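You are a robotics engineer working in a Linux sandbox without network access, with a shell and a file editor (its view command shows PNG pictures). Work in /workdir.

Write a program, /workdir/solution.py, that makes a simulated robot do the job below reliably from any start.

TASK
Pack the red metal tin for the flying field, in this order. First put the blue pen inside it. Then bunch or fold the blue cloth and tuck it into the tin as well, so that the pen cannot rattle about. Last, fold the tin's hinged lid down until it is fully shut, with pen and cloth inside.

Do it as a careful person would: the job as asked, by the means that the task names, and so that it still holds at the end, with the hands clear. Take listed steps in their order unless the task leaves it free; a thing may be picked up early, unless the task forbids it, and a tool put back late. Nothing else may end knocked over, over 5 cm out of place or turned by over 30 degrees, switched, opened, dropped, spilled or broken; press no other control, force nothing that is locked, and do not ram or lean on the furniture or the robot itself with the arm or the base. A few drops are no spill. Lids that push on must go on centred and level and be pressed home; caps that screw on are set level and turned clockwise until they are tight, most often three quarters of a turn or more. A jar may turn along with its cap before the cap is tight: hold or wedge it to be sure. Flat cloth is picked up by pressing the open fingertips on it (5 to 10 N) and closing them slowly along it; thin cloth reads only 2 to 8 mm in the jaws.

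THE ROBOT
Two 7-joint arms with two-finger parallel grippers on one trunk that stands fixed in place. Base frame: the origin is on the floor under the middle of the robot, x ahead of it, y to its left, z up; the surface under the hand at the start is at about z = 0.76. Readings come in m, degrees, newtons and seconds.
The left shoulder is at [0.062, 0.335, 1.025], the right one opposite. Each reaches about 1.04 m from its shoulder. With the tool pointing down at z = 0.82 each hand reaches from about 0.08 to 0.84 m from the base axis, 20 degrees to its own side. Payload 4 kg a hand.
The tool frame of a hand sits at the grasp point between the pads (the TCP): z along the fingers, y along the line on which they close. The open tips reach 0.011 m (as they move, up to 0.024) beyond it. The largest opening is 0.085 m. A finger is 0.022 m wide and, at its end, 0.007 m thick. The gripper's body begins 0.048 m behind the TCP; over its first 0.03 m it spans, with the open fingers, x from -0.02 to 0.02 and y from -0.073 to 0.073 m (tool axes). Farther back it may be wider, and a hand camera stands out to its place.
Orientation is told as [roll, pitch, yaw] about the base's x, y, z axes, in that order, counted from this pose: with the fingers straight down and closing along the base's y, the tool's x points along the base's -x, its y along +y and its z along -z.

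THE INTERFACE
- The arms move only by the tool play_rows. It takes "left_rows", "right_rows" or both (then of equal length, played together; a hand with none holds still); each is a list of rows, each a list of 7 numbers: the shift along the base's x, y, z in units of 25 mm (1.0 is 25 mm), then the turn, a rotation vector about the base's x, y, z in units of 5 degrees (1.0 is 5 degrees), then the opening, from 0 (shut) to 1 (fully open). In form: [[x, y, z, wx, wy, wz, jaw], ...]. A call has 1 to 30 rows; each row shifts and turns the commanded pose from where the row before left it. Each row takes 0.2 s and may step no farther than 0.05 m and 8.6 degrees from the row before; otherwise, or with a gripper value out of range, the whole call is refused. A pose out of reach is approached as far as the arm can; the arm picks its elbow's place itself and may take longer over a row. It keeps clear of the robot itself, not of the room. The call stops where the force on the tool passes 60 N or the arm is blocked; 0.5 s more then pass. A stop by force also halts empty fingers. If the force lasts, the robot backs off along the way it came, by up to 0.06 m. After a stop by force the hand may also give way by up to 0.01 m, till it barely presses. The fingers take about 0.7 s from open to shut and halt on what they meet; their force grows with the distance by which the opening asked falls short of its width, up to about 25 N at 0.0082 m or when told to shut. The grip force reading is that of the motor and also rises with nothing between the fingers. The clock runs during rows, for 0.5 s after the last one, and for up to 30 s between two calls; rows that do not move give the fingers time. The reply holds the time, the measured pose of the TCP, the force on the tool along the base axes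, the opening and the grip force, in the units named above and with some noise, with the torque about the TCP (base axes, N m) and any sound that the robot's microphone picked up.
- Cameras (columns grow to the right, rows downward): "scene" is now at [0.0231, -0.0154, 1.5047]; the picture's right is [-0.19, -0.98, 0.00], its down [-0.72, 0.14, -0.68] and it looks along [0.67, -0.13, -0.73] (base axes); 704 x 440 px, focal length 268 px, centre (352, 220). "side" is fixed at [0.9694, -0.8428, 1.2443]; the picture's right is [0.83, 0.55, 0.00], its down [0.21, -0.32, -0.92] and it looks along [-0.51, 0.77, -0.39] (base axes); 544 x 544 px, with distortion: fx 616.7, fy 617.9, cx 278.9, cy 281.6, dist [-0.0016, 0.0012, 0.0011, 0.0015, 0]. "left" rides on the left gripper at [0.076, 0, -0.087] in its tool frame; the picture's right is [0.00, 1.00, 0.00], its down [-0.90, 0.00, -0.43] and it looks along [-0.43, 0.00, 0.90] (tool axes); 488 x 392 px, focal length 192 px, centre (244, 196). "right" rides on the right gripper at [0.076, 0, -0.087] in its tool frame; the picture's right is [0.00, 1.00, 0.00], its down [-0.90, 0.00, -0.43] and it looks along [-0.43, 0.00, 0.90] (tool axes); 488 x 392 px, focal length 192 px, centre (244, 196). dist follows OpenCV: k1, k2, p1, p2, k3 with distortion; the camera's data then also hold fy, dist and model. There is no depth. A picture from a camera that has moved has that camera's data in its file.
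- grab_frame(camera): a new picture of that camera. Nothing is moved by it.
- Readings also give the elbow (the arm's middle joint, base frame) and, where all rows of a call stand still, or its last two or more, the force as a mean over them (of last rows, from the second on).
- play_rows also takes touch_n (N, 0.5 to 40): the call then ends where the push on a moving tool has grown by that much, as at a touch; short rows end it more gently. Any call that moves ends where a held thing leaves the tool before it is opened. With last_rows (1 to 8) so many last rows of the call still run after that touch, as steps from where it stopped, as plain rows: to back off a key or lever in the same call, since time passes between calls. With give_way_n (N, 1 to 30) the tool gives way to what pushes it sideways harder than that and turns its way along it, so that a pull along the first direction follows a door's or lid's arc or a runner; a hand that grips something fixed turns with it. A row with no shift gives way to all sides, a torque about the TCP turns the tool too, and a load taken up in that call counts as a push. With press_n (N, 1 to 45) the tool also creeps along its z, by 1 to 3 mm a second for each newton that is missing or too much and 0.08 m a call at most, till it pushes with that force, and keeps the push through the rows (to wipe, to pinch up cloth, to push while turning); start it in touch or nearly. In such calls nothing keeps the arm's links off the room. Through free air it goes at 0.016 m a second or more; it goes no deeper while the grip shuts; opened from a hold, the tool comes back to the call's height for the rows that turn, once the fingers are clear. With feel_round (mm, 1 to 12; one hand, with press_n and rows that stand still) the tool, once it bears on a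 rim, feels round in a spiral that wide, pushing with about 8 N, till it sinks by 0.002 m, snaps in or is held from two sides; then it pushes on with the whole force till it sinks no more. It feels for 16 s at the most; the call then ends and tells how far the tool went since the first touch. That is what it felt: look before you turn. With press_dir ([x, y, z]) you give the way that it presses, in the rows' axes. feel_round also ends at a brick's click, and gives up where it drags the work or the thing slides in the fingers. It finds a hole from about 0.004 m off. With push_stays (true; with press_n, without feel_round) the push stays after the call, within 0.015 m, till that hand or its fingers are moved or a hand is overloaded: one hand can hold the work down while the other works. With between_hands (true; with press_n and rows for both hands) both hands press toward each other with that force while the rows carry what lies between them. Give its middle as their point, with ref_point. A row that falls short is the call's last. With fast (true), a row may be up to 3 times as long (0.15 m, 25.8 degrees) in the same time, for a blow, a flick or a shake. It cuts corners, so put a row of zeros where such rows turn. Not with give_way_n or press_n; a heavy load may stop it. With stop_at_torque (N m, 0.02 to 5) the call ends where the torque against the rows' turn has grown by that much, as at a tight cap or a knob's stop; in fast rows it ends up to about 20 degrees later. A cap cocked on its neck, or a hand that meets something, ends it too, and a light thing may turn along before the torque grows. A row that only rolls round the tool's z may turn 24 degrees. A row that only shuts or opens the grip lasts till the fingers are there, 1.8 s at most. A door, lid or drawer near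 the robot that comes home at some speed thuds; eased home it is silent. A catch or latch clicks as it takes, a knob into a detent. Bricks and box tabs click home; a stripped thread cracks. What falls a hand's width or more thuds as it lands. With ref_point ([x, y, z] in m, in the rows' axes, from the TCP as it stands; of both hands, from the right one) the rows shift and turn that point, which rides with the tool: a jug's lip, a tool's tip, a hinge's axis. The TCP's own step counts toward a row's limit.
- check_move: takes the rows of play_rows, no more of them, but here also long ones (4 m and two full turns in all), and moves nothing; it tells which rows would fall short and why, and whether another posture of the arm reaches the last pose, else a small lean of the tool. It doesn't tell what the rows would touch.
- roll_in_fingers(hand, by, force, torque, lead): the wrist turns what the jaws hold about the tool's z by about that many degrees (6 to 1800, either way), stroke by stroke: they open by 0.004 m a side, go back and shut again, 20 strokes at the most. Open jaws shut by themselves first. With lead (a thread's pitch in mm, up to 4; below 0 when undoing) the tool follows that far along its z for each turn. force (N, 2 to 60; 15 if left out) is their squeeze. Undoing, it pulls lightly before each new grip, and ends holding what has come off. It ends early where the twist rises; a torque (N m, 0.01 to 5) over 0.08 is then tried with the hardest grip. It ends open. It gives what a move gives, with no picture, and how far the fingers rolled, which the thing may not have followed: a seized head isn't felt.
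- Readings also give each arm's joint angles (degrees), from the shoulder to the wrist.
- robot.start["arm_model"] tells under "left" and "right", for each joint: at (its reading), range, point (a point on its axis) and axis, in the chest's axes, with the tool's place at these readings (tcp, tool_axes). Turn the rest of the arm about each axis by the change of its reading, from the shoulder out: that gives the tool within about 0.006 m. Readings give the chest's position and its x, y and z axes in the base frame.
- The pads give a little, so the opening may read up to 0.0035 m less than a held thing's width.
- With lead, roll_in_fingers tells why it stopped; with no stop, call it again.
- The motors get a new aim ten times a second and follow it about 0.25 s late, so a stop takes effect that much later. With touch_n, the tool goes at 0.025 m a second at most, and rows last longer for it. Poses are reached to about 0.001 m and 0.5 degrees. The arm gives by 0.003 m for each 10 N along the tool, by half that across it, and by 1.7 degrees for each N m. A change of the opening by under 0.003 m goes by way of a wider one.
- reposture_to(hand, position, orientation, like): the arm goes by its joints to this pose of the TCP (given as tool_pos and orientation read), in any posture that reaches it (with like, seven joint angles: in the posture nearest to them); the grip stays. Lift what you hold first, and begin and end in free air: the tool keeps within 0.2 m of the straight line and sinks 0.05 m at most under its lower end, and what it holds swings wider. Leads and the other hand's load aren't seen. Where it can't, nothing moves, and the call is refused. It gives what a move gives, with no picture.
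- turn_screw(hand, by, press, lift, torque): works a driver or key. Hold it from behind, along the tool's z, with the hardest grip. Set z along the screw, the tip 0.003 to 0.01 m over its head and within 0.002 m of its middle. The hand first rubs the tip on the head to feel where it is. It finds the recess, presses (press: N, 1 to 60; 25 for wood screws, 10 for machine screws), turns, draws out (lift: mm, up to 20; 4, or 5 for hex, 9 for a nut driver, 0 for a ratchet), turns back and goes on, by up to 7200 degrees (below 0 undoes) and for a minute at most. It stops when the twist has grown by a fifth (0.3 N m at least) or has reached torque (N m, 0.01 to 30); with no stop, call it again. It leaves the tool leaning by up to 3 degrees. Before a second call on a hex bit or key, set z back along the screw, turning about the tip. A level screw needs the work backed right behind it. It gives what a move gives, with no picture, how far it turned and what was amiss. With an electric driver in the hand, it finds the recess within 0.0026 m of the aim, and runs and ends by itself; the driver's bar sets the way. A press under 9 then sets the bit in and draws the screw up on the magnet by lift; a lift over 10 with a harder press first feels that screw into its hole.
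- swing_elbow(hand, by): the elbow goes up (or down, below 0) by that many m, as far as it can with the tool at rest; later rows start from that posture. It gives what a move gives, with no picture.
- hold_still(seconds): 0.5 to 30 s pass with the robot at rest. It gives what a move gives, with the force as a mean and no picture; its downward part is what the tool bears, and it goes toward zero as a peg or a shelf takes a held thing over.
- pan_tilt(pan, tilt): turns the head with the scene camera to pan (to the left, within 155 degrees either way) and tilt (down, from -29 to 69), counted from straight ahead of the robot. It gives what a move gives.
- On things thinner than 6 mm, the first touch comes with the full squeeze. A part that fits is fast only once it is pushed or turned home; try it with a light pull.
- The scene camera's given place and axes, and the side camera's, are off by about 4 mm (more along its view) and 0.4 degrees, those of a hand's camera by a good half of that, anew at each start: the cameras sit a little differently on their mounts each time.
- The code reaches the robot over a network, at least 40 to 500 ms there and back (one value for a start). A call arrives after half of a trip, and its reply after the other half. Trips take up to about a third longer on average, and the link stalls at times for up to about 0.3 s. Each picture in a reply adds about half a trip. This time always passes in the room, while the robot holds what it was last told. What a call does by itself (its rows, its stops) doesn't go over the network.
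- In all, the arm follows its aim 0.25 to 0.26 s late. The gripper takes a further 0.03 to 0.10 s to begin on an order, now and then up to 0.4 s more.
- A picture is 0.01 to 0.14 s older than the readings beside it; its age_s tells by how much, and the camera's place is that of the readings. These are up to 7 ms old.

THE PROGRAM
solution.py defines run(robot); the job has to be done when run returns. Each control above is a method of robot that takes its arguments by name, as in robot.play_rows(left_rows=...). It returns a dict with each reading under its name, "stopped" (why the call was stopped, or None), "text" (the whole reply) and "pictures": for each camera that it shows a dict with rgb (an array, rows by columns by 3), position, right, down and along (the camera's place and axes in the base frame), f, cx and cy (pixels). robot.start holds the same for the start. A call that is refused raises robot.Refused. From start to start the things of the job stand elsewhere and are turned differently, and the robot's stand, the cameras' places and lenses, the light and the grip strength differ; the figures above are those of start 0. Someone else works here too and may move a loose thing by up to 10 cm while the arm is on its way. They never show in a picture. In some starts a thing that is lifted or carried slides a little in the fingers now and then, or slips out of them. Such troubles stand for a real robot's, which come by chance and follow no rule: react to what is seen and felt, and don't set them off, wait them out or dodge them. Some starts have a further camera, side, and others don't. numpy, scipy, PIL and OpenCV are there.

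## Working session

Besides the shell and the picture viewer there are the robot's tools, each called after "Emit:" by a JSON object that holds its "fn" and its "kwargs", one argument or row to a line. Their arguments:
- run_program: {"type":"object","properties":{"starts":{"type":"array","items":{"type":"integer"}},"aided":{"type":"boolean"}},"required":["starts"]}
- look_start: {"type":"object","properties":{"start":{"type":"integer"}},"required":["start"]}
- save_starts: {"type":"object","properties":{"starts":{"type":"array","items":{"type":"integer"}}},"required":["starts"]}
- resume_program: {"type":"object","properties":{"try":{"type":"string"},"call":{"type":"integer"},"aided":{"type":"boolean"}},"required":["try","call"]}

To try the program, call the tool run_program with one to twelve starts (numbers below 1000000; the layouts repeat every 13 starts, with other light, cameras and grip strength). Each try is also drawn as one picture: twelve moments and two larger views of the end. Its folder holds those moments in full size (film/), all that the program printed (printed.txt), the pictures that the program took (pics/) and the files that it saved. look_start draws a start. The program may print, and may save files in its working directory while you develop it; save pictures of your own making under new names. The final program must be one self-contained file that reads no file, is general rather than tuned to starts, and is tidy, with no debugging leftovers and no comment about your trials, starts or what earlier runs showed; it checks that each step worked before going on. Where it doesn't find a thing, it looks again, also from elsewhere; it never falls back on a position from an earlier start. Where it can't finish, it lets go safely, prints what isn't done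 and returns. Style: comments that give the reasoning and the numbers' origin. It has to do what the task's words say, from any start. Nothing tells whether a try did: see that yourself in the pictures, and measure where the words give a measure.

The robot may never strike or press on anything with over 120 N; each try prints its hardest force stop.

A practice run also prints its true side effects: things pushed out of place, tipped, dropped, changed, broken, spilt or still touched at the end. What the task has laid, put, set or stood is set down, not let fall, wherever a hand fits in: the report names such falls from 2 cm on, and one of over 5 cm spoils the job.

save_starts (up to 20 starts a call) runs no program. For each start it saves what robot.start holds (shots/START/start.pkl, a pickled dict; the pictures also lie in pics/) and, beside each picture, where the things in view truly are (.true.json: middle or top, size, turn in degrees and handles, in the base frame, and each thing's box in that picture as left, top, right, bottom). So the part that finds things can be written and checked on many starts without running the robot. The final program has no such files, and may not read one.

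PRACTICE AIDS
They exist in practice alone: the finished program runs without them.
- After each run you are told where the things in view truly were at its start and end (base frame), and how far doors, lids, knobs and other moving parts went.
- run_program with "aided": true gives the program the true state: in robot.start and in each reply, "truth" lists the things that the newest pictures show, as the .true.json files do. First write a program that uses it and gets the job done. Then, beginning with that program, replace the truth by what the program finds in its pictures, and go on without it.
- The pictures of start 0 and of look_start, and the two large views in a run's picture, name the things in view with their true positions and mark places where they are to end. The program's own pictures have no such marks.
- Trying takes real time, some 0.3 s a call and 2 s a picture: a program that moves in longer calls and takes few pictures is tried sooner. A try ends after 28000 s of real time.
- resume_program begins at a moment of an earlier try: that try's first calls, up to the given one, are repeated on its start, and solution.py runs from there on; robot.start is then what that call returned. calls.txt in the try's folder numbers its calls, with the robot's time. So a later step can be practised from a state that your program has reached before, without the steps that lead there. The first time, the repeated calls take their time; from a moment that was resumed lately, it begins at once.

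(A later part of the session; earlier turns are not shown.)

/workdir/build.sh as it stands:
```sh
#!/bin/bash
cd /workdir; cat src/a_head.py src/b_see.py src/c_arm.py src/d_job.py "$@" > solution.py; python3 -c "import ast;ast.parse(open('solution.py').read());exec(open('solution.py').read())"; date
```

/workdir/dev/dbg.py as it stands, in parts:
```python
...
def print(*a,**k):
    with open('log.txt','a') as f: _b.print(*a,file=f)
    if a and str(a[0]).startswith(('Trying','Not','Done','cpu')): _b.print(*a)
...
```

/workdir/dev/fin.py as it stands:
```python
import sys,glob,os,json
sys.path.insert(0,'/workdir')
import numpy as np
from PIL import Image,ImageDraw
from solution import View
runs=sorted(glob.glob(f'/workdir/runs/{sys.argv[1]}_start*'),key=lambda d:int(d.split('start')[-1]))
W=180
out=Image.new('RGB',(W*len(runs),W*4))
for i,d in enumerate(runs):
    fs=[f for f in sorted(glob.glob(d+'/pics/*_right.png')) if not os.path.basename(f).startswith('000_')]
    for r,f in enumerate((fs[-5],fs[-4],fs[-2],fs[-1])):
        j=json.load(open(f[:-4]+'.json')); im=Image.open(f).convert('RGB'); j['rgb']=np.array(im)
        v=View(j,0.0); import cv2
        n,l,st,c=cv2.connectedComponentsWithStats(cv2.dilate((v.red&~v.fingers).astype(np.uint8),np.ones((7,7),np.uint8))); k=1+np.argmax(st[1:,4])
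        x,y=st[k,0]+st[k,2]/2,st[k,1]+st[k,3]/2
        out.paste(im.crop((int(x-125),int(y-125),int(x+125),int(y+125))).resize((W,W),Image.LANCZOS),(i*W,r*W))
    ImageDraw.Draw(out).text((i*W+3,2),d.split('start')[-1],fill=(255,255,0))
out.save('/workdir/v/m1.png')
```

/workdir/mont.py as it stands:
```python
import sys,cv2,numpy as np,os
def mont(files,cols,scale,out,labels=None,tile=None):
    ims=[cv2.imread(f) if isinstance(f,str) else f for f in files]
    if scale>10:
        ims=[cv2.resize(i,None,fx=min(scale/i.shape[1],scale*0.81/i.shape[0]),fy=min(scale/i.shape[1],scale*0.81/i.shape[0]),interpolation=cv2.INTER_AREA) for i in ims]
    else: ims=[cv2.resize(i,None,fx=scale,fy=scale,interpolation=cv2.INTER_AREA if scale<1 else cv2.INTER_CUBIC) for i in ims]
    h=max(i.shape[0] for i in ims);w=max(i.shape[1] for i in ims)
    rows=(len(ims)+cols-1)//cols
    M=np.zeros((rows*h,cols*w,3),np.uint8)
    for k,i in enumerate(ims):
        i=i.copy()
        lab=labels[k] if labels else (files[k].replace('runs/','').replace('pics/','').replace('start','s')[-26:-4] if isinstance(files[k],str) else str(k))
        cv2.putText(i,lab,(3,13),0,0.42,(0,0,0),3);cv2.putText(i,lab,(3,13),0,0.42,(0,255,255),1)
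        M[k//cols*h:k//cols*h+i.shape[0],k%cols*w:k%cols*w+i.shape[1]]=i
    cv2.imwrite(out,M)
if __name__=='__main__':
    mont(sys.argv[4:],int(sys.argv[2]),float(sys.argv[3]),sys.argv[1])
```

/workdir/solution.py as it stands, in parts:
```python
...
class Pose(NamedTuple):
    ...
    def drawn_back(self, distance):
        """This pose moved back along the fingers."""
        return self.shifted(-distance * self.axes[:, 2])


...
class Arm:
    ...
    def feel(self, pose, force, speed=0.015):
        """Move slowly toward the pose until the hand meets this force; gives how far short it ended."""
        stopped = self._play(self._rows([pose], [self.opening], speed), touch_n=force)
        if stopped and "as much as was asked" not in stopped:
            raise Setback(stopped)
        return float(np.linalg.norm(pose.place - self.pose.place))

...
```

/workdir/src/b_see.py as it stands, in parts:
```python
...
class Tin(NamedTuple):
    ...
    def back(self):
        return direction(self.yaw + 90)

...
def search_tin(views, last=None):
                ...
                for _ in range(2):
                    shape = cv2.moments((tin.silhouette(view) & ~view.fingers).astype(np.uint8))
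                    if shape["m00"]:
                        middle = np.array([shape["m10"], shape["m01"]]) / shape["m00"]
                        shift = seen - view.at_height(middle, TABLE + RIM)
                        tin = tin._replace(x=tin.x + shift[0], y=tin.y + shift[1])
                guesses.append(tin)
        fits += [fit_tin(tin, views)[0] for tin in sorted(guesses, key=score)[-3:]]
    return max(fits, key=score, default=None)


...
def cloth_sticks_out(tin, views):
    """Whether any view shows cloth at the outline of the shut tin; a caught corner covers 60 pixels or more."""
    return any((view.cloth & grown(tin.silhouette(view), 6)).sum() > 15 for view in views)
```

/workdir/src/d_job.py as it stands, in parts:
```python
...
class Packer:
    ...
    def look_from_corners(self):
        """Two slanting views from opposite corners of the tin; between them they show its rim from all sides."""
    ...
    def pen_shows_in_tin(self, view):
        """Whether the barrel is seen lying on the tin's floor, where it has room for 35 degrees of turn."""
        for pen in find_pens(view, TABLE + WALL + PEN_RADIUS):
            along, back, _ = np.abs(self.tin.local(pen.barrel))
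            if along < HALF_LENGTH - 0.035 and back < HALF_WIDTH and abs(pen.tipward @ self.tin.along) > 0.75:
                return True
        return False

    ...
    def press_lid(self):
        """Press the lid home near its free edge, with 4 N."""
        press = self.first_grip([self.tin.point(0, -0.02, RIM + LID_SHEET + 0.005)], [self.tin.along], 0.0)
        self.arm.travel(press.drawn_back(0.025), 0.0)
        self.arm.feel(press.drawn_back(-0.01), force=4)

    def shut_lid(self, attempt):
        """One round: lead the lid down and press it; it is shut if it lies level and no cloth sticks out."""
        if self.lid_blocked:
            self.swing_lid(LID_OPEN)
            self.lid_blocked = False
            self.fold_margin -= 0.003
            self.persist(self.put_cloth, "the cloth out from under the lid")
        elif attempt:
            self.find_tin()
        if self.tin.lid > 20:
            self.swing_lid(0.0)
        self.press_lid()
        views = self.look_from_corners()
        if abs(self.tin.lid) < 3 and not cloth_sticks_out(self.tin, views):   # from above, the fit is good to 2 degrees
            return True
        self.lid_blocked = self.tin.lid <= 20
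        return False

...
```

```bash
cd /workdir && python3 - <<'E'
p='src/b_see.py'; s=open(p).read()
old="    return max(fits, key=score, default=None)\n"
assert old in s
s=s.replace(old,"    return max((tin for tin in fits if tin.lid > -10), key=score, default=None)   # no lid swings into its tin\n")
open(p,'w').write(s)
p='src/d_job.py'; s=open(p).read()
old='''        """Press the lid home near its free edge, with 4 N."""'''
assert old in s
s=s.replace(old,'''        """Press the lid home near its free edge, with 4 N; gives how far above its shut place it was felt."""''')
old='''        self.arm.feel(press.drawn_back(-0.01), force=4)

    def shut_lid'''
assert old in s
s=s.replace(old,'''        return self.arm.feel(press.drawn_back(-0.01), force=4) - 0.005

    def shut_lid''')
old=s[s.index("        self.press_lid()\n"):s.index("            return True\n        self.lid_blocked = self.tin.lid <= 20")]
new='''        ajar = self.press_lid()
        views = self.look_from_corners()
        # The finger finds the lid's height to 0.001. The pictures, good to 3 degrees, show whether it sprang back.
        if ajar < 0.003 and abs(self.tin.lid) < 5 and not cloth_sticks_out(self.tin, views):
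'''
s=s.replace(old,new)
open(p,'w').write(s)
E
./build.sh; diff old/final_a.py solution.py | tail -30; awk 'length>120' solution.py; python3 -m pyflakes solution.py 2>&1 | head; sed -n 270,298p src/d_job.py
```

```text
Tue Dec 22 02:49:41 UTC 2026
---
> GOOD_MATCH = 0.8                  # a true fit of the tin overlaps its red by 0.88 or more
760a765
>         self.least_match = GOOD_MATCH   # the overlap that counts as seeing it still in its place
844,845c849,853
<         stayed = min(tin_match(tin, view) for view in views) > GOOD_MATCH and tin.shift_from(self.tin) < 0.012
<         return tin if stayed else None
---
>         if min(tin_match(tin, view) for view in views) > self.least_match and tin.shift_from(self.tin) < 0.012:
>             return tin
>         # A moved tin raises the alarm once, but a sheen on its lid would each time, so each alarm lowers the bar.
>         self.least_match -= 0.03
>         return None
1243c1251
<         """Press the lid home near its free edge, with 4 N."""
---
>         """Press the lid home near its free edge, with 4 N; gives how far above its shut place it was felt."""
1246c1254
<         self.arm.feel(press.drawn_back(-0.01), force=4)
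---
>         return self.arm.feel(press.drawn_back(-0.01), force=4) - 0.005
1259c1267
<         self.press_lid()
---
>         ajar = self.press_lid()
1261c1269,1270
<         if abs(self.tin.lid) < 3 and not cloth_sticks_out(self.tin, views):   # from above, the fit is good to 2 degrees
---
>         # The finger finds the lid's height to 0.001. The pictures, good to 3 degrees, show whether it sprang back.
>         if ajar < 0.003 and abs(self.tin.lid) < 5 and not cloth_sticks_out(self.tin, views):
python3.13: No module named pyflakes
            if ((pen.middle + slide)[0] > BENCH_EDGE + 0.04
                    and self.grip_pose(pen.barrel + 0.7 * slide - PEN_RADIUS * UP, pen.tipward, PEN_GAP)
                    and not any(self.tin.obstructs(press.shifted(by), 0.0) for by in np.linspace(0, slide, 8))):
                return press, slide
        raise Setback("the pen cannot be reached where it lies")

    def draw_pen_out(self):
        """Press lightly on the pen with the shut fingers, and slide it to where it can be gripped."""
        press, slide = self.way_out_for_pen()
        self.arm.travel(press.drawn_back(0.02), 0.0)
        self.arm.feel(press.drawn_back(-0.006), force=2)
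        self.arm.wipe(self.arm.pose.shifted(slide), force=3)
        self.pen_near = self.pen.barrel + slide

    def pick_pen(self, slide):
        """Grip the barrel, with two more looks on the way down."""
        for distance in (0.11, 0.045):   # above all that stands on the bench, and just before the tips get there
            self.arm.travel(self.pen_grip(slide).drawn_back(distance), PEN_GAP)
            seen = next(iter(find_pens(self.look(), self.pen.barrel[2])), None)
            if seen is None or level_distance(seen.barrel, self.pen.barrel) > 0.015:
                raise Setback("the pen is no longer where it was")
            self.pen = seen
        grip = self.pen_grip(slide)
        self.arm.travel(grip.drawn_back(0.02))
        if self.arm.feel(grip.drawn_back(-0.008), force=3) > 0.018:
            raise Setback("a fingertip met something beside the pen")
        # The tips move 0.0012 outward as they shut, and should not drag on the bench.
        self.arm.move(self.arm.pose.shifted(0.0015 * UP))
        self.arm.set_opening(0.0)
```

```bash
cd /workdir && md5sum solution.py && cp solution.py old/final_b.py && python3 -c "import solution" && python3 -c "print([n%13 for n in (130000,143001,156002,169003,182004,195005,208006,221007,234008,247009,260010,273011,286012)])"
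```

```text
72ae50eb3522f3c1ffc7c4e4e7dd536c  solution.py
[0, 1, 2, 3, 4, 5, 6, 7, 8, 9, 10, 11, 12]
```

Emit:
{"fn": "run_program", "kwargs": {
  "starts": [130000,143001,156002,169003,182004,195005,208006]
}}

```text
start 130000: the program ran to its end; ended at 174 s after 69 calls; force stops 0; side effects: none; picture: runs/039_start130000/film.png
truly, at the start (base frame, m): blue pen middle [0.808, -0.251, 0.765], turned -163.0 degrees; battery tin middle [0.369, -0.062, 0.793], turned -9.0 degrees; lint-free cloth middle [0.402, -0.327, 0.761]; battery tin lid middle [0.379, -0.001, 0.878], turned to 102.0 degrees (shut 0.0, open 102.0); third propeller nut middle [0.578, -0.455, 0.869], turned -90.0 degrees; bench scale tare button middle [0.566, 0.216, 0.779], slid to -0.0 (shut 0.0, open 0.002); third motor middle [0.578, -0.455, 0.834], turned to 0.0 degrees (shut 0.0, open 360.0); servo tester mains plug middle [0.685, 0.11, 0.785], turned -90.0 degrees; servo tester mains cord middle [0.644, 0.149, 0.77]; cell checker middle [0.675, -0.025, 0.77], turned -78.0 degrees; usb supply plug middle [0.63, -0.14, 0.783], turned -90.0 degrees
truly, at the end (base frame, m): blue pen middle [0.373, -0.043, 0.768], turned 172.0 degrees; battery tin middle [0.369, -0.06, 0.793], turned -9.0 degrees; lint-free cloth middle [0.375, -0.051, 0.778]; battery tin lid middle [0.368, -0.065, 0.828], turned to -0.0 degrees (shut 0.0, open 102.0); usb supply plug middle [0.63, -0.14, 0.783], turned -90.0 degrees; cell checker middle [0.675, -0.025, 0.77], turned -78.0 degrees; third propeller nut middle [0.578, -0.455, 0.869], turned -90.0 degrees; servo tester mains plug middle [0.685, 0.11, 0.785], turned -90.0 degrees; third motor middle [0.578, -0.455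, 0.834], turned to 0.0 degrees (shut 0.0, open 360.0)
truly, parts that move: battery tin lid turns from 0 (shut) to 102 (open) degrees: 102 at the start, -0 to 102 on the way, -0 at the end; bench scale tare button slides from 0 (shut) to 2 (open) mm: -0 at the start, -0 to -0 on the way, -0 at the end; third motor turns from 0 (shut) to 360 (open) degrees: 0 at the start, 0 to 0 on the way, 0 at the end; notebook cover turns from 0 (shut) to 180 (open) degrees: -0 at the start, -0 to -0 on the way, -0 at the end; second motor turns from 0 (shut) to 360 (open) degrees: 0 at the start, 0 to 0 on the way, 0 at the end; top drawer unit drawer slides from 0 (shut) to 455 (open) mm: 0 at the start, 0 to 0 on the way, 0 at the end; servo tester knob turns from 0 (shut) to 180 (open) degrees: 90 at the start, 90 to 90 on the way, 90 at the end
Done: the pen and the cloth are in the tin, and its lid is shut.

start 143001: the program ran to its end; ended at 173 s after 69 calls; force stops 0; side effects: none; picture: runs/039_start143001/film.png
truly, at the start (base frame, m): blue pen middle [0.808, -0.251, 0.765], turned -163.0 degrees; battery tin middle [0.332, -0.087, 0.793], turned 91.0 degrees; lint-free cloth middle [0.402, -0.327, 0.761]; battery tin lid middle [0.27, -0.088, 0.878], turned to 102.0 degrees (shut 0.0, open 102.0); third propeller nut middle [0.578, -0.455, 0.869], turned -90.0 degrees; third motor middle [0.578, -0.455, 0.834], turned to 0.0 degrees (shut 0.0, open 360.0); radio module middle [0.669, -0.605, 0.844], turned -40.0 degrees; drone power socket middle [0.715, -0.512, 0.828], turned -6.0 degrees; yellow battery power plug middle [0.717, -0.491, 0.825], turned -6.0 degrees; black motor screw middle [0.671, -0.433, 0.763], turned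 145.0 degrees; usb supply plug middle [0.63, -0.14, 0.783], turned -90.0 degrees; gyro board middle [0.742, -0.567, 0.837], turned -40.0 degrees; red battery lead middle [0.74, -0.43, 0.809]; black battery lead middle [0.734, -0.431, 0.803]; drone return lead middle [0.722, -0.548, 0.806]; flight control board middle [0.746, -0.585, 0.84], turned -40.0 degrees
truly, at the end (base frame, m): blue pen middle [0.313, -0.085, 0.768], turned -88.0 degrees; battery tin middle [0.331, -0.087, 0.793], turned 91.0 degrees; lint-free cloth middle [0.323, -0.093, 0.777]; battery tin lid middle [0.336, -0.087, 0.828], turned to -0.0 degrees (shut 0.0, open 102.0)
truly, parts that move: battery tin lid turns from 0 (shut) to 102 (open) degrees: 102 at the start, -0 to 102 on the way, -0 at the end; third motor turns from 0 (shut) to 360 (open) degrees: 0 at the start, 0 to 0 on the way, 0 at the end; notebook cover turns from 0 (shut) to 180 (open) degrees: -0 at the start, -0 to -0 on the way, -0 at the end; bench scale tare button slides from 0 (shut) to 2 (open) mm: -0 at the start, -0 to -0 on the way, -0 at the end; top drawer unit drawer slides from 0 (shut) to 455 (open) mm: 0 at the start, 0 to 0 on the way, 0 at the end; servo tester knob turns from 0 (shut) to 180 (open) degrees: 90 at the start, 90 to 90 on the way, 90 at the end
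Done: the pen and the cloth are in the tin, and its lid is shut.

start 156002: the program ran to its end; ended at 178 s after 69 calls; force stops 0; side effects: none; picture: runs/039_start156002/film.png
truly, at the start (base frame, m): blue pen middle [0.809, -0.251, 0.765], turned -163.0 degrees; battery tin middle [0.452, 0.035, 0.793], turned 163.0 degrees; lint-free cloth middle [0.402, -0.327, 0.761]; battery tin lid middle [0.434, -0.024, 0.878], turned to 102.0 degrees (shut 0.0, open 102.0); bench scale tare button middle [0.566, 0.216, 0.779], slid to -0.0 (shut 0.0, open 0.002); third propeller nut middle [0.578, -0.455, 0.869], turned -90.0 degrees; servo tester mains plug middle [0.685, 0.11, 0.785], turned -90.0 degrees; servo tester mains cord middle [0.644, 0.149, 0.77]; third motor middle [0.578, -0.455, 0.834], turned to 0.0 degrees (shut 0.0, open 360.0); usb supply plug middle [0.63, -0.14, 0.783], turned -90.0 degrees; cell checker middle [0.675, -0.025, 0.77], turned -78.0 degrees; bench scale middle [0.645, 0.265, 0.769], turned -90.0 degrees
truly, at the end (base frame, m): blue pen middle [0.449, 0.015, 0.768], turned 162.0 degrees; battery tin middle [0.451, 0.033, 0.793], turned 163.0 degrees; lint-free cloth middle [0.448, 0.032, 0.779]; battery tin lid middle [0.453, 0.038, 0.828], turned to -0.0 degrees (shut 0.0, open 102.0); bench scale tare button middle [0.566, 0.216, 0.779], slid to -0.0 (shut 0.0, open 0.002)
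truly, parts that move: battery tin lid turns from 0 (shut) to 102 (open) degrees: 102 at the start, -0 to 102 on the way, -0 at the end; bench scale tare button slides from 0 (shut) to 2 (open) mm: -0 at the start, -0 to -0 on the way, -0 at the end; third motor turns from 0 (shut) to 360 (open) degrees: 0 at the start, 0 to 0 on the way, 0 at the end; servo tester switch turns from -22 (shut) to 22 (open) degrees: -22 at the start, -22 to -22 on the way, -22 at the end; servo tester knob turns from 0 (shut) to 180 (open) degrees: 90 at the start, 90 to 90 on the way, 90 at the end; notebook cover turns from 0 (shut) to 180 (open) degrees: -0 at the start, -0 to -0 on the way, -0 at the end; second motor turns from 0 (shut) to 360 (open) degrees: 0 at the start, 0 to 0 on the way, 0 at the end; top drawer unit drawer slides from 0 (shut) to 455 (open) mm: 0 at the start, 0 to 0 on the way, 0 at the end
Done: the pen and the cloth are in the tin, and its lid is shut.

start 169003: the program ran to its end; ended at 196 s after 69 calls; force stops 0; side effects: none; picture: runs/039_start169003/film.png
truly, at the start (base frame, m): blue pen middle [0.808, -0.351, 0.765], turned -163.0 degrees; battery tin middle [0.373, 0.035, 0.793], turned -150.0 degrees; lint-free cloth middle [0.402, -0.427, 0.761]; battery tin lid middle [0.404, -0.019, 0.878], turned to 102.0 degrees (shut 0.0, open 102.0); bench scale tare button middle [0.566, 0.116, 0.779], slid to -0.0 (shut 0.0, open 0.002); servo tester mains plug middle [0.685, 0.01, 0.785], turned -90.0 degrees; servo tester mains cord middle [0.644, 0.049, 0.77]; bench scale middle [0.645, 0.165, 0.769], turned -90.0 degrees; servo tester switch middle [0.775, 0.065, 0.791], turned to -22.0 degrees (shut -22.0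, open 22.0); servo tester knob middle [0.78, 0.022, 0.786], turned to 90.0 degrees (shut 0.0, open 180.0); cell checker middle [0.675, -0.125, 0.77], turned -78.0 degrees; servo tester middle [0.78, 0.022, 0.771], turned -90.0 degrees; third propeller nut middle [0.578, -0.555, 0.869], turned -90.0 degrees; usb supply plug middle [0.63, -0.24, 0.783], turned -90.0 degrees
truly, at the end (base frame, m): blue pen middle [0.388, 0.017, 0.768], turned -156.0 degrees; battery tin middle [0.374, 0.034, 0.793], turned -150.0 degrees; lint-free cloth middle [0.373, 0.031, 0.775]; battery tin lid middle [0.371, 0.039, 0.828], turned to -0.0 degrees (shut 0.0, open 102.0)
truly, parts that move: battery tin lid turns from 0 (shut) to 102 (open) degrees: 102 at the start, -0 to 102 on the way, -0 at the end; bench scale tare button slides from 0 (shut) to 2 (open) mm: -0 at the start, -0 to -0 on the way, -0 at the end; servo tester switch turns from -22 (shut) to 22 (open) degrees: -22 at the start, -22 to -22 on the way, -22 at the end; servo tester knob turns from 0 (shut) to 180 (open) degrees: 90 at the start, 90 to 90 on the way, 90 at the end; third motor turns from 0 (shut) to 360 (open) degrees: 0 at the start, 0 to 0 on the way, 0 at the end; notebook cover turns from 0 (shut) to 180 (open) degrees: -0 at the start, -0 to -0 on the way, -0 at the end; second motor turns from 0 (shut) to 360 (open) degrees: 0 at the start, 0 to 0 on the way, 0 at the end; top drawer unit drawer slides from 0 (shut) to 455 (open) mm: 0 at the start, 0 to 0 on the way, 0 at the end
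Done: the pen and the cloth are in the tin, and its lid is shut.

start 182004: the program ran to its end; ended at 182 s after 69 calls; force stops 0; side effects: none; picture: runs/039_start182004/film.png
truly, at the start (base frame, m): blue pen middle [0.808, -0.301, 0.765], turned -163.0 degrees; battery tin middle [0.391, -0.152, 0.793], turned -161.0 degrees; lint-free cloth middle [0.402, -0.377, 0.761]; battery tin lid middle [0.411, -0.21, 0.878], turned to 102.0 degrees (shut 0.0, open 102.0); servo tester mains plug middle [0.685, 0.06, 0.785], turned -90.0 degrees; cell checker middle [0.675, -0.075, 0.77], turned -78.0 degrees; usb supply plug middle [0.63, -0.19, 0.783], turned -90.0 degrees; servo tester mains cord middle [0.644, 0.099, 0.77]; third propeller nut middle [0.578, -0.505, 0.869], turned -90.0 degrees; bench scale tare button middle [0.566, 0.166, 0.779], slid to -0.0 (shut 0.0, open 0.002); third motor middle [0.578, -0.505, 0.834], turned to 0.0 degrees (shut 0.0, open 360.0); servo tester knob middle [0.78, 0.072, 0.786], turned to 90.0 degrees (shut 0.0, open 180.0); fireproof charging mat middle [0.775, -0.055, 0.762], turned -90.0 degrees; servo tester switch middle [0.775, 0.115, 0.791], turned to -22.0 degrees (shut -22.0, open 22.0); servo tester middle [0.78, 0.072, 0.771], turned -90.0 degrees; bench scale middle [0.645, 0.215, 0.769], turned -90.0 degrees
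truly, at the end (base frame, m): blue pen middle [0.398, -0.169, 0.768], turned -162.0 degrees; battery tin middle [0.391, -0.153, 0.793], turned -161.0 degrees; lint-free cloth middle [0.393, -0.154, 0.776]; battery tin lid middle [0.39, -0.148, 0.828], turned to -0.0 degrees (shut 0.0, open 102.0)
truly, parts that move: battery tin lid turns from 0 (shut) to 102 (open) degrees: 102 at the start, -0 to 102 on the way, -0 at the end; bench scale tare button slides from 0 (shut) to 2 (open) mm: -0 at the start, -0 to -0 on the way, -0 at the end; third motor turns from 0 (shut) to 360 (open) degrees: 0 at the start, 0 to 0 on the way, 0 at the end; servo tester knob turns from 0 (shut) to 180 (open) degrees: 90 at the start, 90 to 90 on the way, 90 at the end; servo tester switch turns from -22 (shut) to 22 (open) degrees: -22 at the start, -22 to -22 on the way, -22 at the end; notebook cover turns from 0 (shut) to 180 (open) degrees: -0 at the start, -0 to -0 on the way, -0 at the end; second motor turns from 0 (shut) to 360 (open) degrees: 0 at the start, 0 to 0 on the way, 0 at the end; top drawer unit drawer slides from 0 (shut) to 455 (open) mm: 0 at the start, 0 to 0 on the way, 0 at the end
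Done: the pen and the cloth are in the tin, and its lid is shut.

start 195005: the program ran to its end; ended at 203 s after 74 calls; force stops 0; side effects: none; picture: runs/039_start195005/film.png
truly, at the start (base frame, m): blue pen middle [0.809, -0.301, 0.765], turned -163.0 degrees; battery tin middle [0.426, -0.068, 0.793], turned 104.0 degrees; lint-free cloth middle [0.402, -0.377, 0.761]; battery tin lid middle [0.366, -0.083, 0.878], turned to 102.0 degrees (shut 0.0, open 102.0); third propeller nut middle [0.578, -0.505, 0.869], turned -90.0 degrees; servo tester mains plug middle [0.685, 0.06, 0.785], turned -90.0 degrees; bench scale tare button middle [0.566, 0.166, 0.779], slid to -0.0 (shut 0.0, open 0.002); third motor middle [0.578, -0.505, 0.834], turned to 0.0 degrees (shut 0.0, open 360.0); servo tester mains cord middle [0.644, 0.099, 0.77]; cell checker middle [0.675, -0.075, 0.77], turned -78.0 degrees; bench scale middle [0.645, 0.215, 0.769], turned -90.0 degrees; servo tester knob middle [0.78, 0.072, 0.786], turned to 90.0 degrees (shut 0.0, open 180.0); usb supply plug middle [0.63, -0.19, 0.783], turned -90.0 degrees; servo tester middle [0.78, 0.072, 0.771], turned -90.0 degrees; fireproof charging mat middle [0.775, -0.055, 0.762], turned -90.0 degrees; yellow battery power plug middle [0.717, -0.541, 0.825], turned -6.0 degrees
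truly, at the end (base frame, m): blue pen middle [0.411, -0.069, 0.768], turned -75.0 degrees; battery tin middle [0.424, -0.069, 0.793], turned 103.0 degrees; lint-free cloth middle [0.419, -0.066, 0.778]; battery tin lid middle [0.429, -0.068, 0.828], turned to -0.0 degrees (shut 0.0, open 102.0); bench scale tare button middle [0.566, 0.166, 0.779], slid to -0.0 (shut 0.0, open 0.002)
truly, parts that move: battery tin lid turns from 0 (shut) to 102 (open) degrees: 102 at the start, -0 to 102 on the way, -0 at the end; bench scale tare button slides from 0 (shut) to 2 (open) mm: -0 at the start, -0 to -0 on the way, -0 at the end; third motor turns from 0 (shut) to 360 (open) degrees: 0 at the start, 0 to 0 on the way, 0 at the end; servo tester knob turns from 0 (shut) to 180 (open) degrees: 90 at the start, 90 to 90 on the way, 90 at the end; notebook cover turns from 0 (shut) to 180 (open) degrees: -0 at the start, -0 to -0 on the way, -0 at the end; top drawer unit drawer slides from 0 (shut) to 455 (open) mm: 0 at the start, 0 to 0 on the way, 0 at the end
Done: the pen and the cloth are in the tin, and its lid is shut.

start 208006: the program ran to its end; ended at 183 s after 69 calls; force stops 0; side effects: none; picture: runs/039_start208006/film.png
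truly, at the start (base frame, m): blue pen middle [0.808, -0.301, 0.765], turned -163.0 degrees; battery tin middle [0.437, -0.045, 0.793], turned -131.0 degrees; lint-free cloth middle [0.402, -0.377, 0.761]; battery tin lid middle [0.484, -0.085, 0.878], turned to 102.0 degrees (shut 0.0, open 102.0); third propeller nut middle [0.578, -0.505, 0.869], turned -90.0 degrees; third motor middle [0.578, -0.505, 0.834], turned to 0.0 degrees (shut 0.0, open 360.0); bench scale tare button middle [0.566, 0.166, 0.779], slid to -0.0 (shut 0.0, open 0.002); usb supply plug middle [0.63, -0.19, 0.783], turned -90.0 degrees; servo tester mains plug middle [0.685, 0.06, 0.785], turned -90.0 degrees; servo tester mains cord middle [0.644, 0.099, 0.77]; bench scale middle [0.645, 0.215, 0.769], turned -90.0 degrees
truly, at the end (base frame, m): blue pen middle [0.454, -0.063, 0.768], turned -136.0 degrees; battery tin middle [0.437, -0.045, 0.793], turned -131.0 degrees; lint-free cloth middle [0.438, -0.048, 0.776]; battery tin lid middle [0.433, -0.042, 0.828], turned to -0.0 degrees (shut 0.0, open 102.0)
truly, parts that move: battery tin lid turns from 0 (shut) to 102 (open) degrees: 102 at the start, -0 to 102 on the way, -0 at the end; third motor turns from 0 (shut) to 360 (open) degrees: 0 at the start, 0 to 0 on the way, 0 at the end; bench scale tare button slides from 0 (shut) to 2 (open) mm: -0 at the start, -0 to -0 on the way, -0 at the end; servo tester knob turns from 0 (shut) to 180 (open) degrees: 90 at the start, 90 to 90 on the way, 90 at the end; notebook cover turns from 0 (shut) to 180 (open) degrees: -0 at the start, -0 to -0 on the way, -0 at the end; second motor turns from 0 (shut) to 360 (open) degrees: 0 at the start, 0 to 0 on the way, 0 at the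 end; servo tester switch turns from -22 (shut) to 22 (open) degrees: -22 at the start, -22 to -22 on the way, -22 at the end; top drawer unit drawer slides from 0 (shut) to 455 (open) mm: 0 at the start, 0 to 0 on the way, 0 at the end
Done: the pen and the cloth are in the tin, and its lid is shut.
```

Emit:
{"fn": "run_program", "kwargs": {
  "starts": [221007,234008,247009,260010,273011,286012]
}}

```text
start 221007: the program ran to its end; ended at 178 s after 73 calls; force stops 0; side effects: none; picture: runs/040_start221007/film.png
truly, at the start (base frame, m): blue pen middle [0.808, -0.351, 0.765], turned -163.0 degrees; battery tin middle [0.503, -0.16, 0.793], turned 49.0 degrees; lint-free cloth middle [0.402, -0.427, 0.761]; battery tin lid middle [0.456, -0.119, 0.878], turned to 102.0 degrees (shut 0.0, open 102.0); third propeller nut middle [0.578, -0.555, 0.869], turned -90.0 degrees; third motor middle [0.578, -0.555, 0.834], turned to 0.0 degrees (shut 0.0, open 360.0); servo tester mains cord middle [0.644, 0.049, 0.77]; servo tester mains plug middle [0.685, 0.01, 0.785], turned -90.0 degrees; usb supply plug middle [0.63, -0.24, 0.783], turned -90.0 degrees; cell checker middle [0.675, -0.125, 0.77], turned -78.0 degrees; bench scale middle [0.645, 0.165, 0.769], turned -90.0 degrees; yellow battery power plug middle [0.717, -0.591, 0.825], turned -6.0 degrees; black motor screw middle [0.67, -0.533, 0.763], turned 145.0 degrees
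truly, at the end (base frame, m): blue pen middle [0.488, -0.147, 0.768], turned -130.0 degrees; battery tin middle [0.501, -0.158, 0.793], turned 49.0 degrees; lint-free cloth middle [0.498, -0.153, 0.778]; battery tin lid middle [0.505, -0.162, 0.828], turned to -0.0 degrees (shut 0.0, open 102.0); servo tester mains plug middle [0.685, 0.01, 0.785], turned -90.0 degrees; servo tester mains cord middle [0.644, 0.049, 0.77]; bench scale tare button middle [0.566, 0.116, 0.779], slid to -0.0 (shut 0.0, open 0.002); cell checker middle [0.675, -0.125, 0.77], turned -78.0 degrees; usb supply plug middle [0.63, -0.24, 0.783], turned -90.0 degrees; servo tester knob middle [0.78, 0.022, 0.786], turned to 90.0 degrees (shut 0.0, open 180.0); bench scale middle [0.645, 0.165, 0.769], turned -90.0 degrees; servo tester middle [0.78, 0.022, 0.771], turned -90.0 degrees; fireproof charging mat middle [0.775, -0.105, 0.762], turned -90.0 degrees
truly, parts that move: battery tin lid turns from 0 (shut) to 102 (open) degrees: 102 at the start, -0 to 102 on the way, -0 at the end; third motor turns from 0 (shut) to 360 (open) degrees: 0 at the start, 0 to 0 on the way, 0 at the end; servo tester knob turns from 0 (shut) to 180 (open) degrees: 90 at the start, 90 to 90 on the way, 90 at the end; notebook cover turns from 0 (shut) to 180 (open) degrees: -0 at the start, -0 to -0 on the way, -0 at the end; second motor turns from 0 (shut) to 360 (open) degrees: 0 at the start, 0 to 0 on the way, 0 at the end; top drawer unit drawer slides from 0 (shut) to 455 (open) mm: 0 at the start, 0 to 0 on the way, 0 at the end; bench scale tare button slides from 0 (shut) to 2 (open) mm: -0 at the start, -0 to -0 on the way, -0 at the end; servo tester switch turns from -22 (shut) to 22 (open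) degrees: -22 at the start, -22 to -22 on the way, -22 at the end
Done: the pen and the cloth are in the tin, and its lid is shut.

start 234008: the program ran to its end; ended at 178 s after 70 calls; force stops 0; side effects: none; picture: runs/040_start234008/film.png
truly, at the start (base frame, m): blue pen middle [0.808, -0.351, 0.765], turned -163.0 degrees; battery tin middle [0.394, -0.187, 0.793], turned 82.0 degrees; lint-free cloth middle [0.402, -0.427, 0.761]; battery tin lid middle [0.333, -0.179, 0.878], turned to 102.0 degrees (shut 0.0, open 102.0); bench scale tare button middle [0.566, 0.116, 0.779], slid to -0.0 (shut 0.0, open 0.002); third propeller nut middle [0.578, -0.555, 0.869], turned -90.0 degrees; servo tester mains plug middle [0.685, 0.01, 0.785], turned -90.0 degrees; servo tester mains cord middle [0.644, 0.049, 0.77]
truly, at the end (base frame, m): blue pen middle [0.36, -0.179, 0.768], turned -96.0 degrees; battery tin middle [0.389, -0.187, 0.793], turned 82.0 degrees; lint-free cloth middle [0.383, -0.185, 0.778]; battery tin lid middle [0.394, -0.188, 0.828], turned to -0.0 degrees (shut 0.0, open 102.0); bench scale tare button middle [0.566, 0.116, 0.779], slid to -0.0 (shut 0.0, open 0.002)
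truly, parts that move: battery tin lid turns from 0 (shut) to 102 (open) degrees: 102 at the start, -0 to 102 on the way, -0 at the end; bench scale tare button slides from 0 (shut) to 2 (open) mm: -0 at the start, -0 to -0 on the way, -0 at the end; third motor turns from 0 (shut) to 360 (open) degrees: 0 at the start, 0 to 0 on the way, 0 at the end; notebook cover turns from 0 (shut) to 180 (open) degrees: -0 at the start, -0 to -0 on the way, -0 at the end; second motor turns from 0 (shut) to 360 (open) degrees: 0 at the start, 0 to 0 on the way, 0 at the end; top drawer unit drawer slides from 0 (shut) to 455 (open) mm: 0 at the start, 0 to 0 on the way, 0 at the end; servo tester knob turns from 0 (shut) to 180 (open) degrees: 90 at the start, 90 to 90 on the way, 90 at the end
Done: the pen and the cloth are in the tin, and its lid is shut.

start 247009: the program ran to its end; ended at 165 s after 63 calls; force stops 0; side effects: none; picture: runs/040_start247009/film.png
truly, at the start (base frame, m): blue pen middle [0.808, -0.301, 0.765], turned -163.0 degrees; battery tin middle [0.386, 0.027, 0.793], turned -177.0 degrees; lint-free cloth middle [0.402, -0.377, 0.761]; battery tin lid middle [0.39, -0.035, 0.878], turned to 102.0 degrees (shut 0.0, open 102.0); bench scale tare button middle [0.566, 0.166, 0.779], slid to -0.0 (shut 0.0, open 0.002); servo tester mains plug middle [0.685, 0.06, 0.785], turned -90.0 degrees; servo tester mains cord middle [0.644, 0.099, 0.77]; bench scale middle [0.645, 0.215, 0.769], turned -90.0 degrees; cell checker middle [0.675, -0.075, 0.77], turned -78.0 degrees; servo tester switch middle [0.775, 0.115, 0.791], turned to -22.0 degrees (shut -22.0, open 22.0); servo tester knob middle [0.78, 0.072,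 0.786], turned to 90.0 degrees (shut 0.0, open 180.0); servo tester middle [0.78, 0.072, 0.771], turned -90.0 degrees; usb supply plug middle [0.63, -0.19, 0.783], turned -90.0 degrees; fireproof charging mat middle [0.775, -0.055, 0.762], turned -90.0 degrees; third propeller nut middle [0.578, -0.505, 0.869], turned -90.0 degrees; balance board lead middle [0.863, 0.032, 0.764]
truly, at the end (base frame, m): blue pen middle [0.405, 0.044, 0.768], turned -179.0 degrees; battery tin middle [0.386, 0.025, 0.793], turned -177.0 degrees; lint-free cloth middle [0.389, 0.013, 0.775]; battery tin lid middle [0.386, 0.03, 0.828], turned to -0.0 degrees (shut 0.0, open 102.0)
truly, parts that move: battery tin lid turns from 0 (shut) to 102 (open) degrees: 102 at the start, -0 to 102 on the way, -0 at the end; bench scale tare button slides from 0 (shut) to 2 (open) mm: -0 at the start, -0 to -0 on the way, -0 at the end; servo tester switch turns from -22 (shut) to 22 (open) degrees: -22 at the start, -22 to -22 on the way, -22 at the end; servo tester knob turns from 0 (shut) to 180 (open) degrees: 90 at the start, 90 to 90 on the way, 90 at the end; third motor turns from 0 (shut) to 360 (open) degrees: 0 at the start, 0 to 0 on the way, 0 at the end; notebook cover turns from 0 (shut) to 180 (open) degrees: -0 at the start, -0 to -0 on the way, -0 at the end; second motor turns from 0 (shut) to 360 (open) degrees: 0 at the start, 0 to 0 on the way, 0 at the end; top drawer unit drawer slides from 0 (shut) to 455 (open) mm: 0 at the start, 0 to 0 on the way, 0 at the end
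Trying again: stopped in row 21 (right hand): the held thing left the tool; the commanded pose is now the measured one.
Done: the pen and the cloth are in the tin, and its lid is shut.

start 260010: the program ran to its end; ended at 178 s after 73 calls; force stops 0; side effects: none; picture: runs/040_start260010/film.png
truly, at the start (base frame, m): blue pen middle [0.808, -0.251, 0.765], turned -163.0 degrees; battery tin middle [0.464, 0.083, 0.793], turned -144.0 degrees; lint-free cloth middle [0.402, -0.327, 0.761]; battery tin lid middle [0.5, 0.033, 0.878], turned to 102.0 degrees (shut 0.0, open 102.0); third propeller nut middle [0.578, -0.455, 0.869], turned -90.0 degrees; third motor middle [0.578, -0.455, 0.834], turned to 0.0 degrees (shut 0.0, open 360.0); usb supply plug middle [0.63, -0.14, 0.783], turned -90.0 degrees; red battery lead middle [0.74, -0.43, 0.809]; black battery lead middle [0.734, -0.431, 0.803]; yellow battery power plug middle [0.717, -0.491, 0.825], turned -6.0 degrees; yellow note pad middle [0.741, -0.296, 0.763], turned 73.0 degrees; drone power socket middle [0.715, -0.512, 0.828], turned -6.0 degrees; white battery balance plug middle [0.711, -0.447, 0.763], turned -38.0 degrees; black balance wire middle [0.736, -0.413, 0.765]; blue balance wire middle [0.738, -0.415, 0.765]; black flight battery middle [0.781, -0.343, 0.777], turned -113.0 degrees
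truly, at the end (base frame, m): blue pen middle [0.481, 0.057, 0.768], turned -139.0 degrees; battery tin middle [0.465, 0.081, 0.793], turned -144.0 degrees; lint-free cloth middle [0.468, 0.077, 0.776]; battery tin lid middle [0.462, 0.085, 0.828], turned to -0.0 degrees (shut 0.0, open 102.0); usb supply plug middle [0.63, -0.14, 0.783], turned -90.0 degrees; bench scale tare button middle [0.566, 0.216, 0.779], slid to -0.0 (shut 0.0, open 0.002); cell checker middle [0.675, -0.025, 0.77], turned -78.0 degrees
truly, parts that move: battery tin lid turns from 0 (shut) to 102 (open) degrees: 102 at the start, -0 to 102 on the way, -0 at the end; third motor turns from 0 (shut) to 360 (open) degrees: 0 at the start, 0 to 0 on the way, 0 at the end; bench scale tare button slides from 0 (shut) to 2 (open) mm: -0 at the start, -0 to -0 on the way, -0 at the end; servo tester knob turns from 0 (shut) to 180 (open) degrees: 90 at the start, 90 to 90 on the way, 90 at the end; notebook cover turns from 0 (shut) to 180 (open) degrees: -0 at the start, -0 to -0 on the way, -0 at the end; second motor turns from 0 (shut) to 360 (open) degrees: 0 at the start, 0 to 0 on the way, 0 at the end; top drawer unit drawer slides from 0 (shut) to 455 (open) mm: 0 at the start, 0 to 0 on the way, 0 at the end; servo tester switch turns from -22 (shut) to 22 (open) degrees: -22 at the start, -22 to -22 on the way, -22 at the end
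Done: the pen and the cloth are in the tin, and its lid is shut.

start 273011: the program ran to its end; ended at 177 s after 69 calls; force stops 0; side effects: none; picture: runs/040_start273011/film.png
truly, at the start (base frame, m): blue pen middle [0.808, -0.351, 0.765], turned -163.0 degrees; battery tin middle [0.419, 0.091, 0.793], turned -35.0 degrees; lint-free cloth middle [0.402, -0.427, 0.761]; battery tin lid middle [0.454, 0.142, 0.878], turned to 102.0 degrees (shut 0.0, open 102.0); usb supply plug middle [0.63, -0.24, 0.783], turned -90.0 degrees; bench scale tare button middle [0.566, 0.116, 0.779], slid to -0.0 (shut 0.0, open 0.002)
truly, at the end (base frame, m): blue pen middle [0.431, 0.107, 0.768], turned 147.0 degrees; battery tin middle [0.42, 0.093, 0.793], turned -35.0 degrees; lint-free cloth middle [0.428, 0.098, 0.778]; battery tin lid middle [0.417, 0.089, 0.828], turned to -0.0 degrees (shut 0.0, open 102.0); bench scale tare button middle [0.566, 0.116, 0.779], slid to -0.0 (shut 0.0, open 0.002); servo tester mains plug middle [0.685, 0.01, 0.785], turned -90.0 degrees; servo tester mains cord middle [0.644, 0.049, 0.77]; cell checker middle [0.675, -0.125, 0.77], turned -78.0 degrees; bench scale middle [0.645, 0.165, 0.769], turned -90.0 degrees; usb supply plug middle [0.63, -0.24, 0.783], turned -90.0 degrees; servo tester switch middle [0.775, 0.065, 0.791], turned to -22.0 degrees (shut -22.0, open 22.0); servo tester knob middle [0.78, 0.022, 0.786], turned to 90.0 degrees (shut 0.0, open 180.0); servo tester middle [0.78, 0.022, 0.771], turned -90.0 degrees
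truly, parts that move: battery tin lid turns from 0 (shut) to 102 (open) degrees: 102 at the start, -0 to 102 on the way, -0 at the end; bench scale tare button slides from 0 (shut) to 2 (open) mm: -0 at the start, -0 to -0 on the way, -0 at the end; third motor turns from 0 (shut) to 360 (open) degrees: 0 at the start, 0 to 0 on the way, 0 at the end; servo tester switch turns from -22 (shut) to 22 (open) degrees: -22 at the start, -22 to -22 on the way, -22 at the end; servo tester knob turns from 0 (shut) to 180 (open) degrees: 90 at the start, 90 to 90 on the way, 90 at the end; notebook cover turns from 0 (shut) to 180 (open) degrees: -0 at the start, -0 to -0 on the way, -0 at the end; top drawer unit drawer slides from 0 (shut) to 455 (open) mm: 0 at the start, 0 to 0 on the way, 0 at the end
Done: the pen and the cloth are in the tin, and its lid is shut.

start 286012: the program ran to its end; ended at 177 s after 69 calls; force stops 0; side effects: none; picture: runs/040_start286012/film.png
truly, at the start (base frame, m): blue pen middle [0.808, -0.301, 0.765], turned -163.0 degrees; battery tin middle [0.417, -0.011, 0.793], turned -8.0 degrees; lint-free cloth middle [0.402, -0.377, 0.761]; battery tin lid middle [0.426, 0.05, 0.878], turned to 102.0 degrees (shut 0.0, open 102.0); bench scale tare button middle [0.566, 0.166, 0.779], slid to -0.0 (shut 0.0, open 0.002); servo tester mains plug middle [0.685, 0.06, 0.785], turned -90.0 degrees; servo tester mains cord middle [0.644, 0.099, 0.77]; third propeller nut middle [0.578, -0.505, 0.869], turned -90.0 degrees; bench scale middle [0.645, 0.215, 0.769], turned -90.0 degrees
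truly, at the end (base frame, m): blue pen middle [0.42, 0.008, 0.768], turned 173.0 degrees; battery tin middle [0.417, -0.009, 0.793], turned -8.0 degrees; lint-free cloth middle [0.419, 0.001, 0.779]; battery tin lid middle [0.416, -0.014, 0.828], turned to -0.0 degrees (shut 0.0, open 102.0); usb supply plug middle [0.63, -0.19, 0.783], turned -90.0 degrees; cell checker middle [0.675, -0.075, 0.77], turned -78.0 degrees; servo tester mains plug middle [0.685, 0.06, 0.785], turned -90.0 degrees; servo tester mains cord middle [0.644, 0.099, 0.77]; bench scale tare button middle [0.566, 0.166, 0.779], slid to -0.0 (shut 0.0, open 0.002); fireproof charging mat middle [0.775, -0.055, 0.762], turned -90.0 degrees; servo tester knob middle [0.78, 0.072, 0.786], turned to 90.0 degrees (shut 0.0, open 180.0); servo tester switch middle [0.775, 0.115, 0.791], turned to -22.0 degrees (shut -22.0, open 22.0); servo tester middle [0.78, 0.072, 0.771], turned -90.0 degrees
truly, parts that move: battery tin lid turns from 0 (shut) to 102 (open) degrees: 102 at the start, -0 to 102 on the way, -0 at the end; bench scale tare button slides from 0 (shut) to 2 (open) mm: -0 at the start, -0 to -0 on the way, -0 at the end; third motor turns from 0 (shut) to 360 (open) degrees: 0 at the start, 0 to 0 on the way, 0 at the end; servo tester knob turns from 0 (shut) to 180 (open) degrees: 90 at the start, 90 to 90 on the way, 90 at the end; servo tester switch turns from -22 (shut) to 22 (open) degrees: -22 at the start, -22 to -22 on the way, -22 at the end; notebook cover turns from 0 (shut) to 180 (open) degrees: -0 at the start, -0 to -0 on the way, -0 at the end; top drawer unit drawer slides from 0 (shut) to 455 (open) mm: 0 at the start, 0 to 0 on the way, 0 at the end
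Done: the pen and the cloth are in the tin, and its lid is shut.
```

```bash
cd /workdir && python3 dev/fin.py 039 && cp v/m1.png v/a.png && python3 dev/fin.py 040 && cp v/m1.png v/b.png && python3 - <<'E'
from PIL import Image
a,b=Image.open('/workdir/v/a.png'),Image.open('/workdir/v/b.png')
o=Image.new('RGB',(a.width,a.height*2)); o.paste(a,(0,0)); o.paste(b,(0,a.height)); o.save('/workdir/v/m1.png')
from mont import mont
import glob
fs=sorted(glob.glob('runs/040_start247009/pics/*_right.png'))
mont(fs[5:],5,300,'v/m2.png')
E
cat runs/040_start247009/calls.txt | sed -n 20,52p; ls runs/040_start247009/film
```

```text
20 53.4 s play_rows
21 55.2 s play_rows
22 57.8 s play_rows
23 63.1 s play_rows
24 64.3 s play_rows
25 64.5 s grab_frame
26 69.0 s play_rows
27 69.2 s grab_frame
28 73.8 s play_rows
29 74.0 s grab_frame
30 76.3 s play_rows
31 78.8 s play_rows
32 87.2 s play_rows
33 89.1 s play_rows
34 91.5 s play_rows
35 96.9 s play_rows
36 97.1 s grab_frame
37 99.3 s play_rows
38 99.6 s grab_frame
39 103.8 s play_rows
40 106.8 s play_rows
41 108.1 s play_rows
42 110.9 s play_rows
43 115.5 s play_rows
44 115.7 s grab_frame
45 119.2 s play_rows
46 119.5 s grab_frame
47 123.9 s play_rows
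48 124.2 s grab_frame
49 127.9 s play_rows
50 134.7 s play_rows
51 136.1 s play_rows
52 141.6 s play_rows
00_0s.png
01_16s.png
02_23s.png
03_38s.png
04_51s.png
05_63s.png
06_87s.png
07_104s.png
08_119s.png
09_136s.png
10_153s.png
11_165s.png
```

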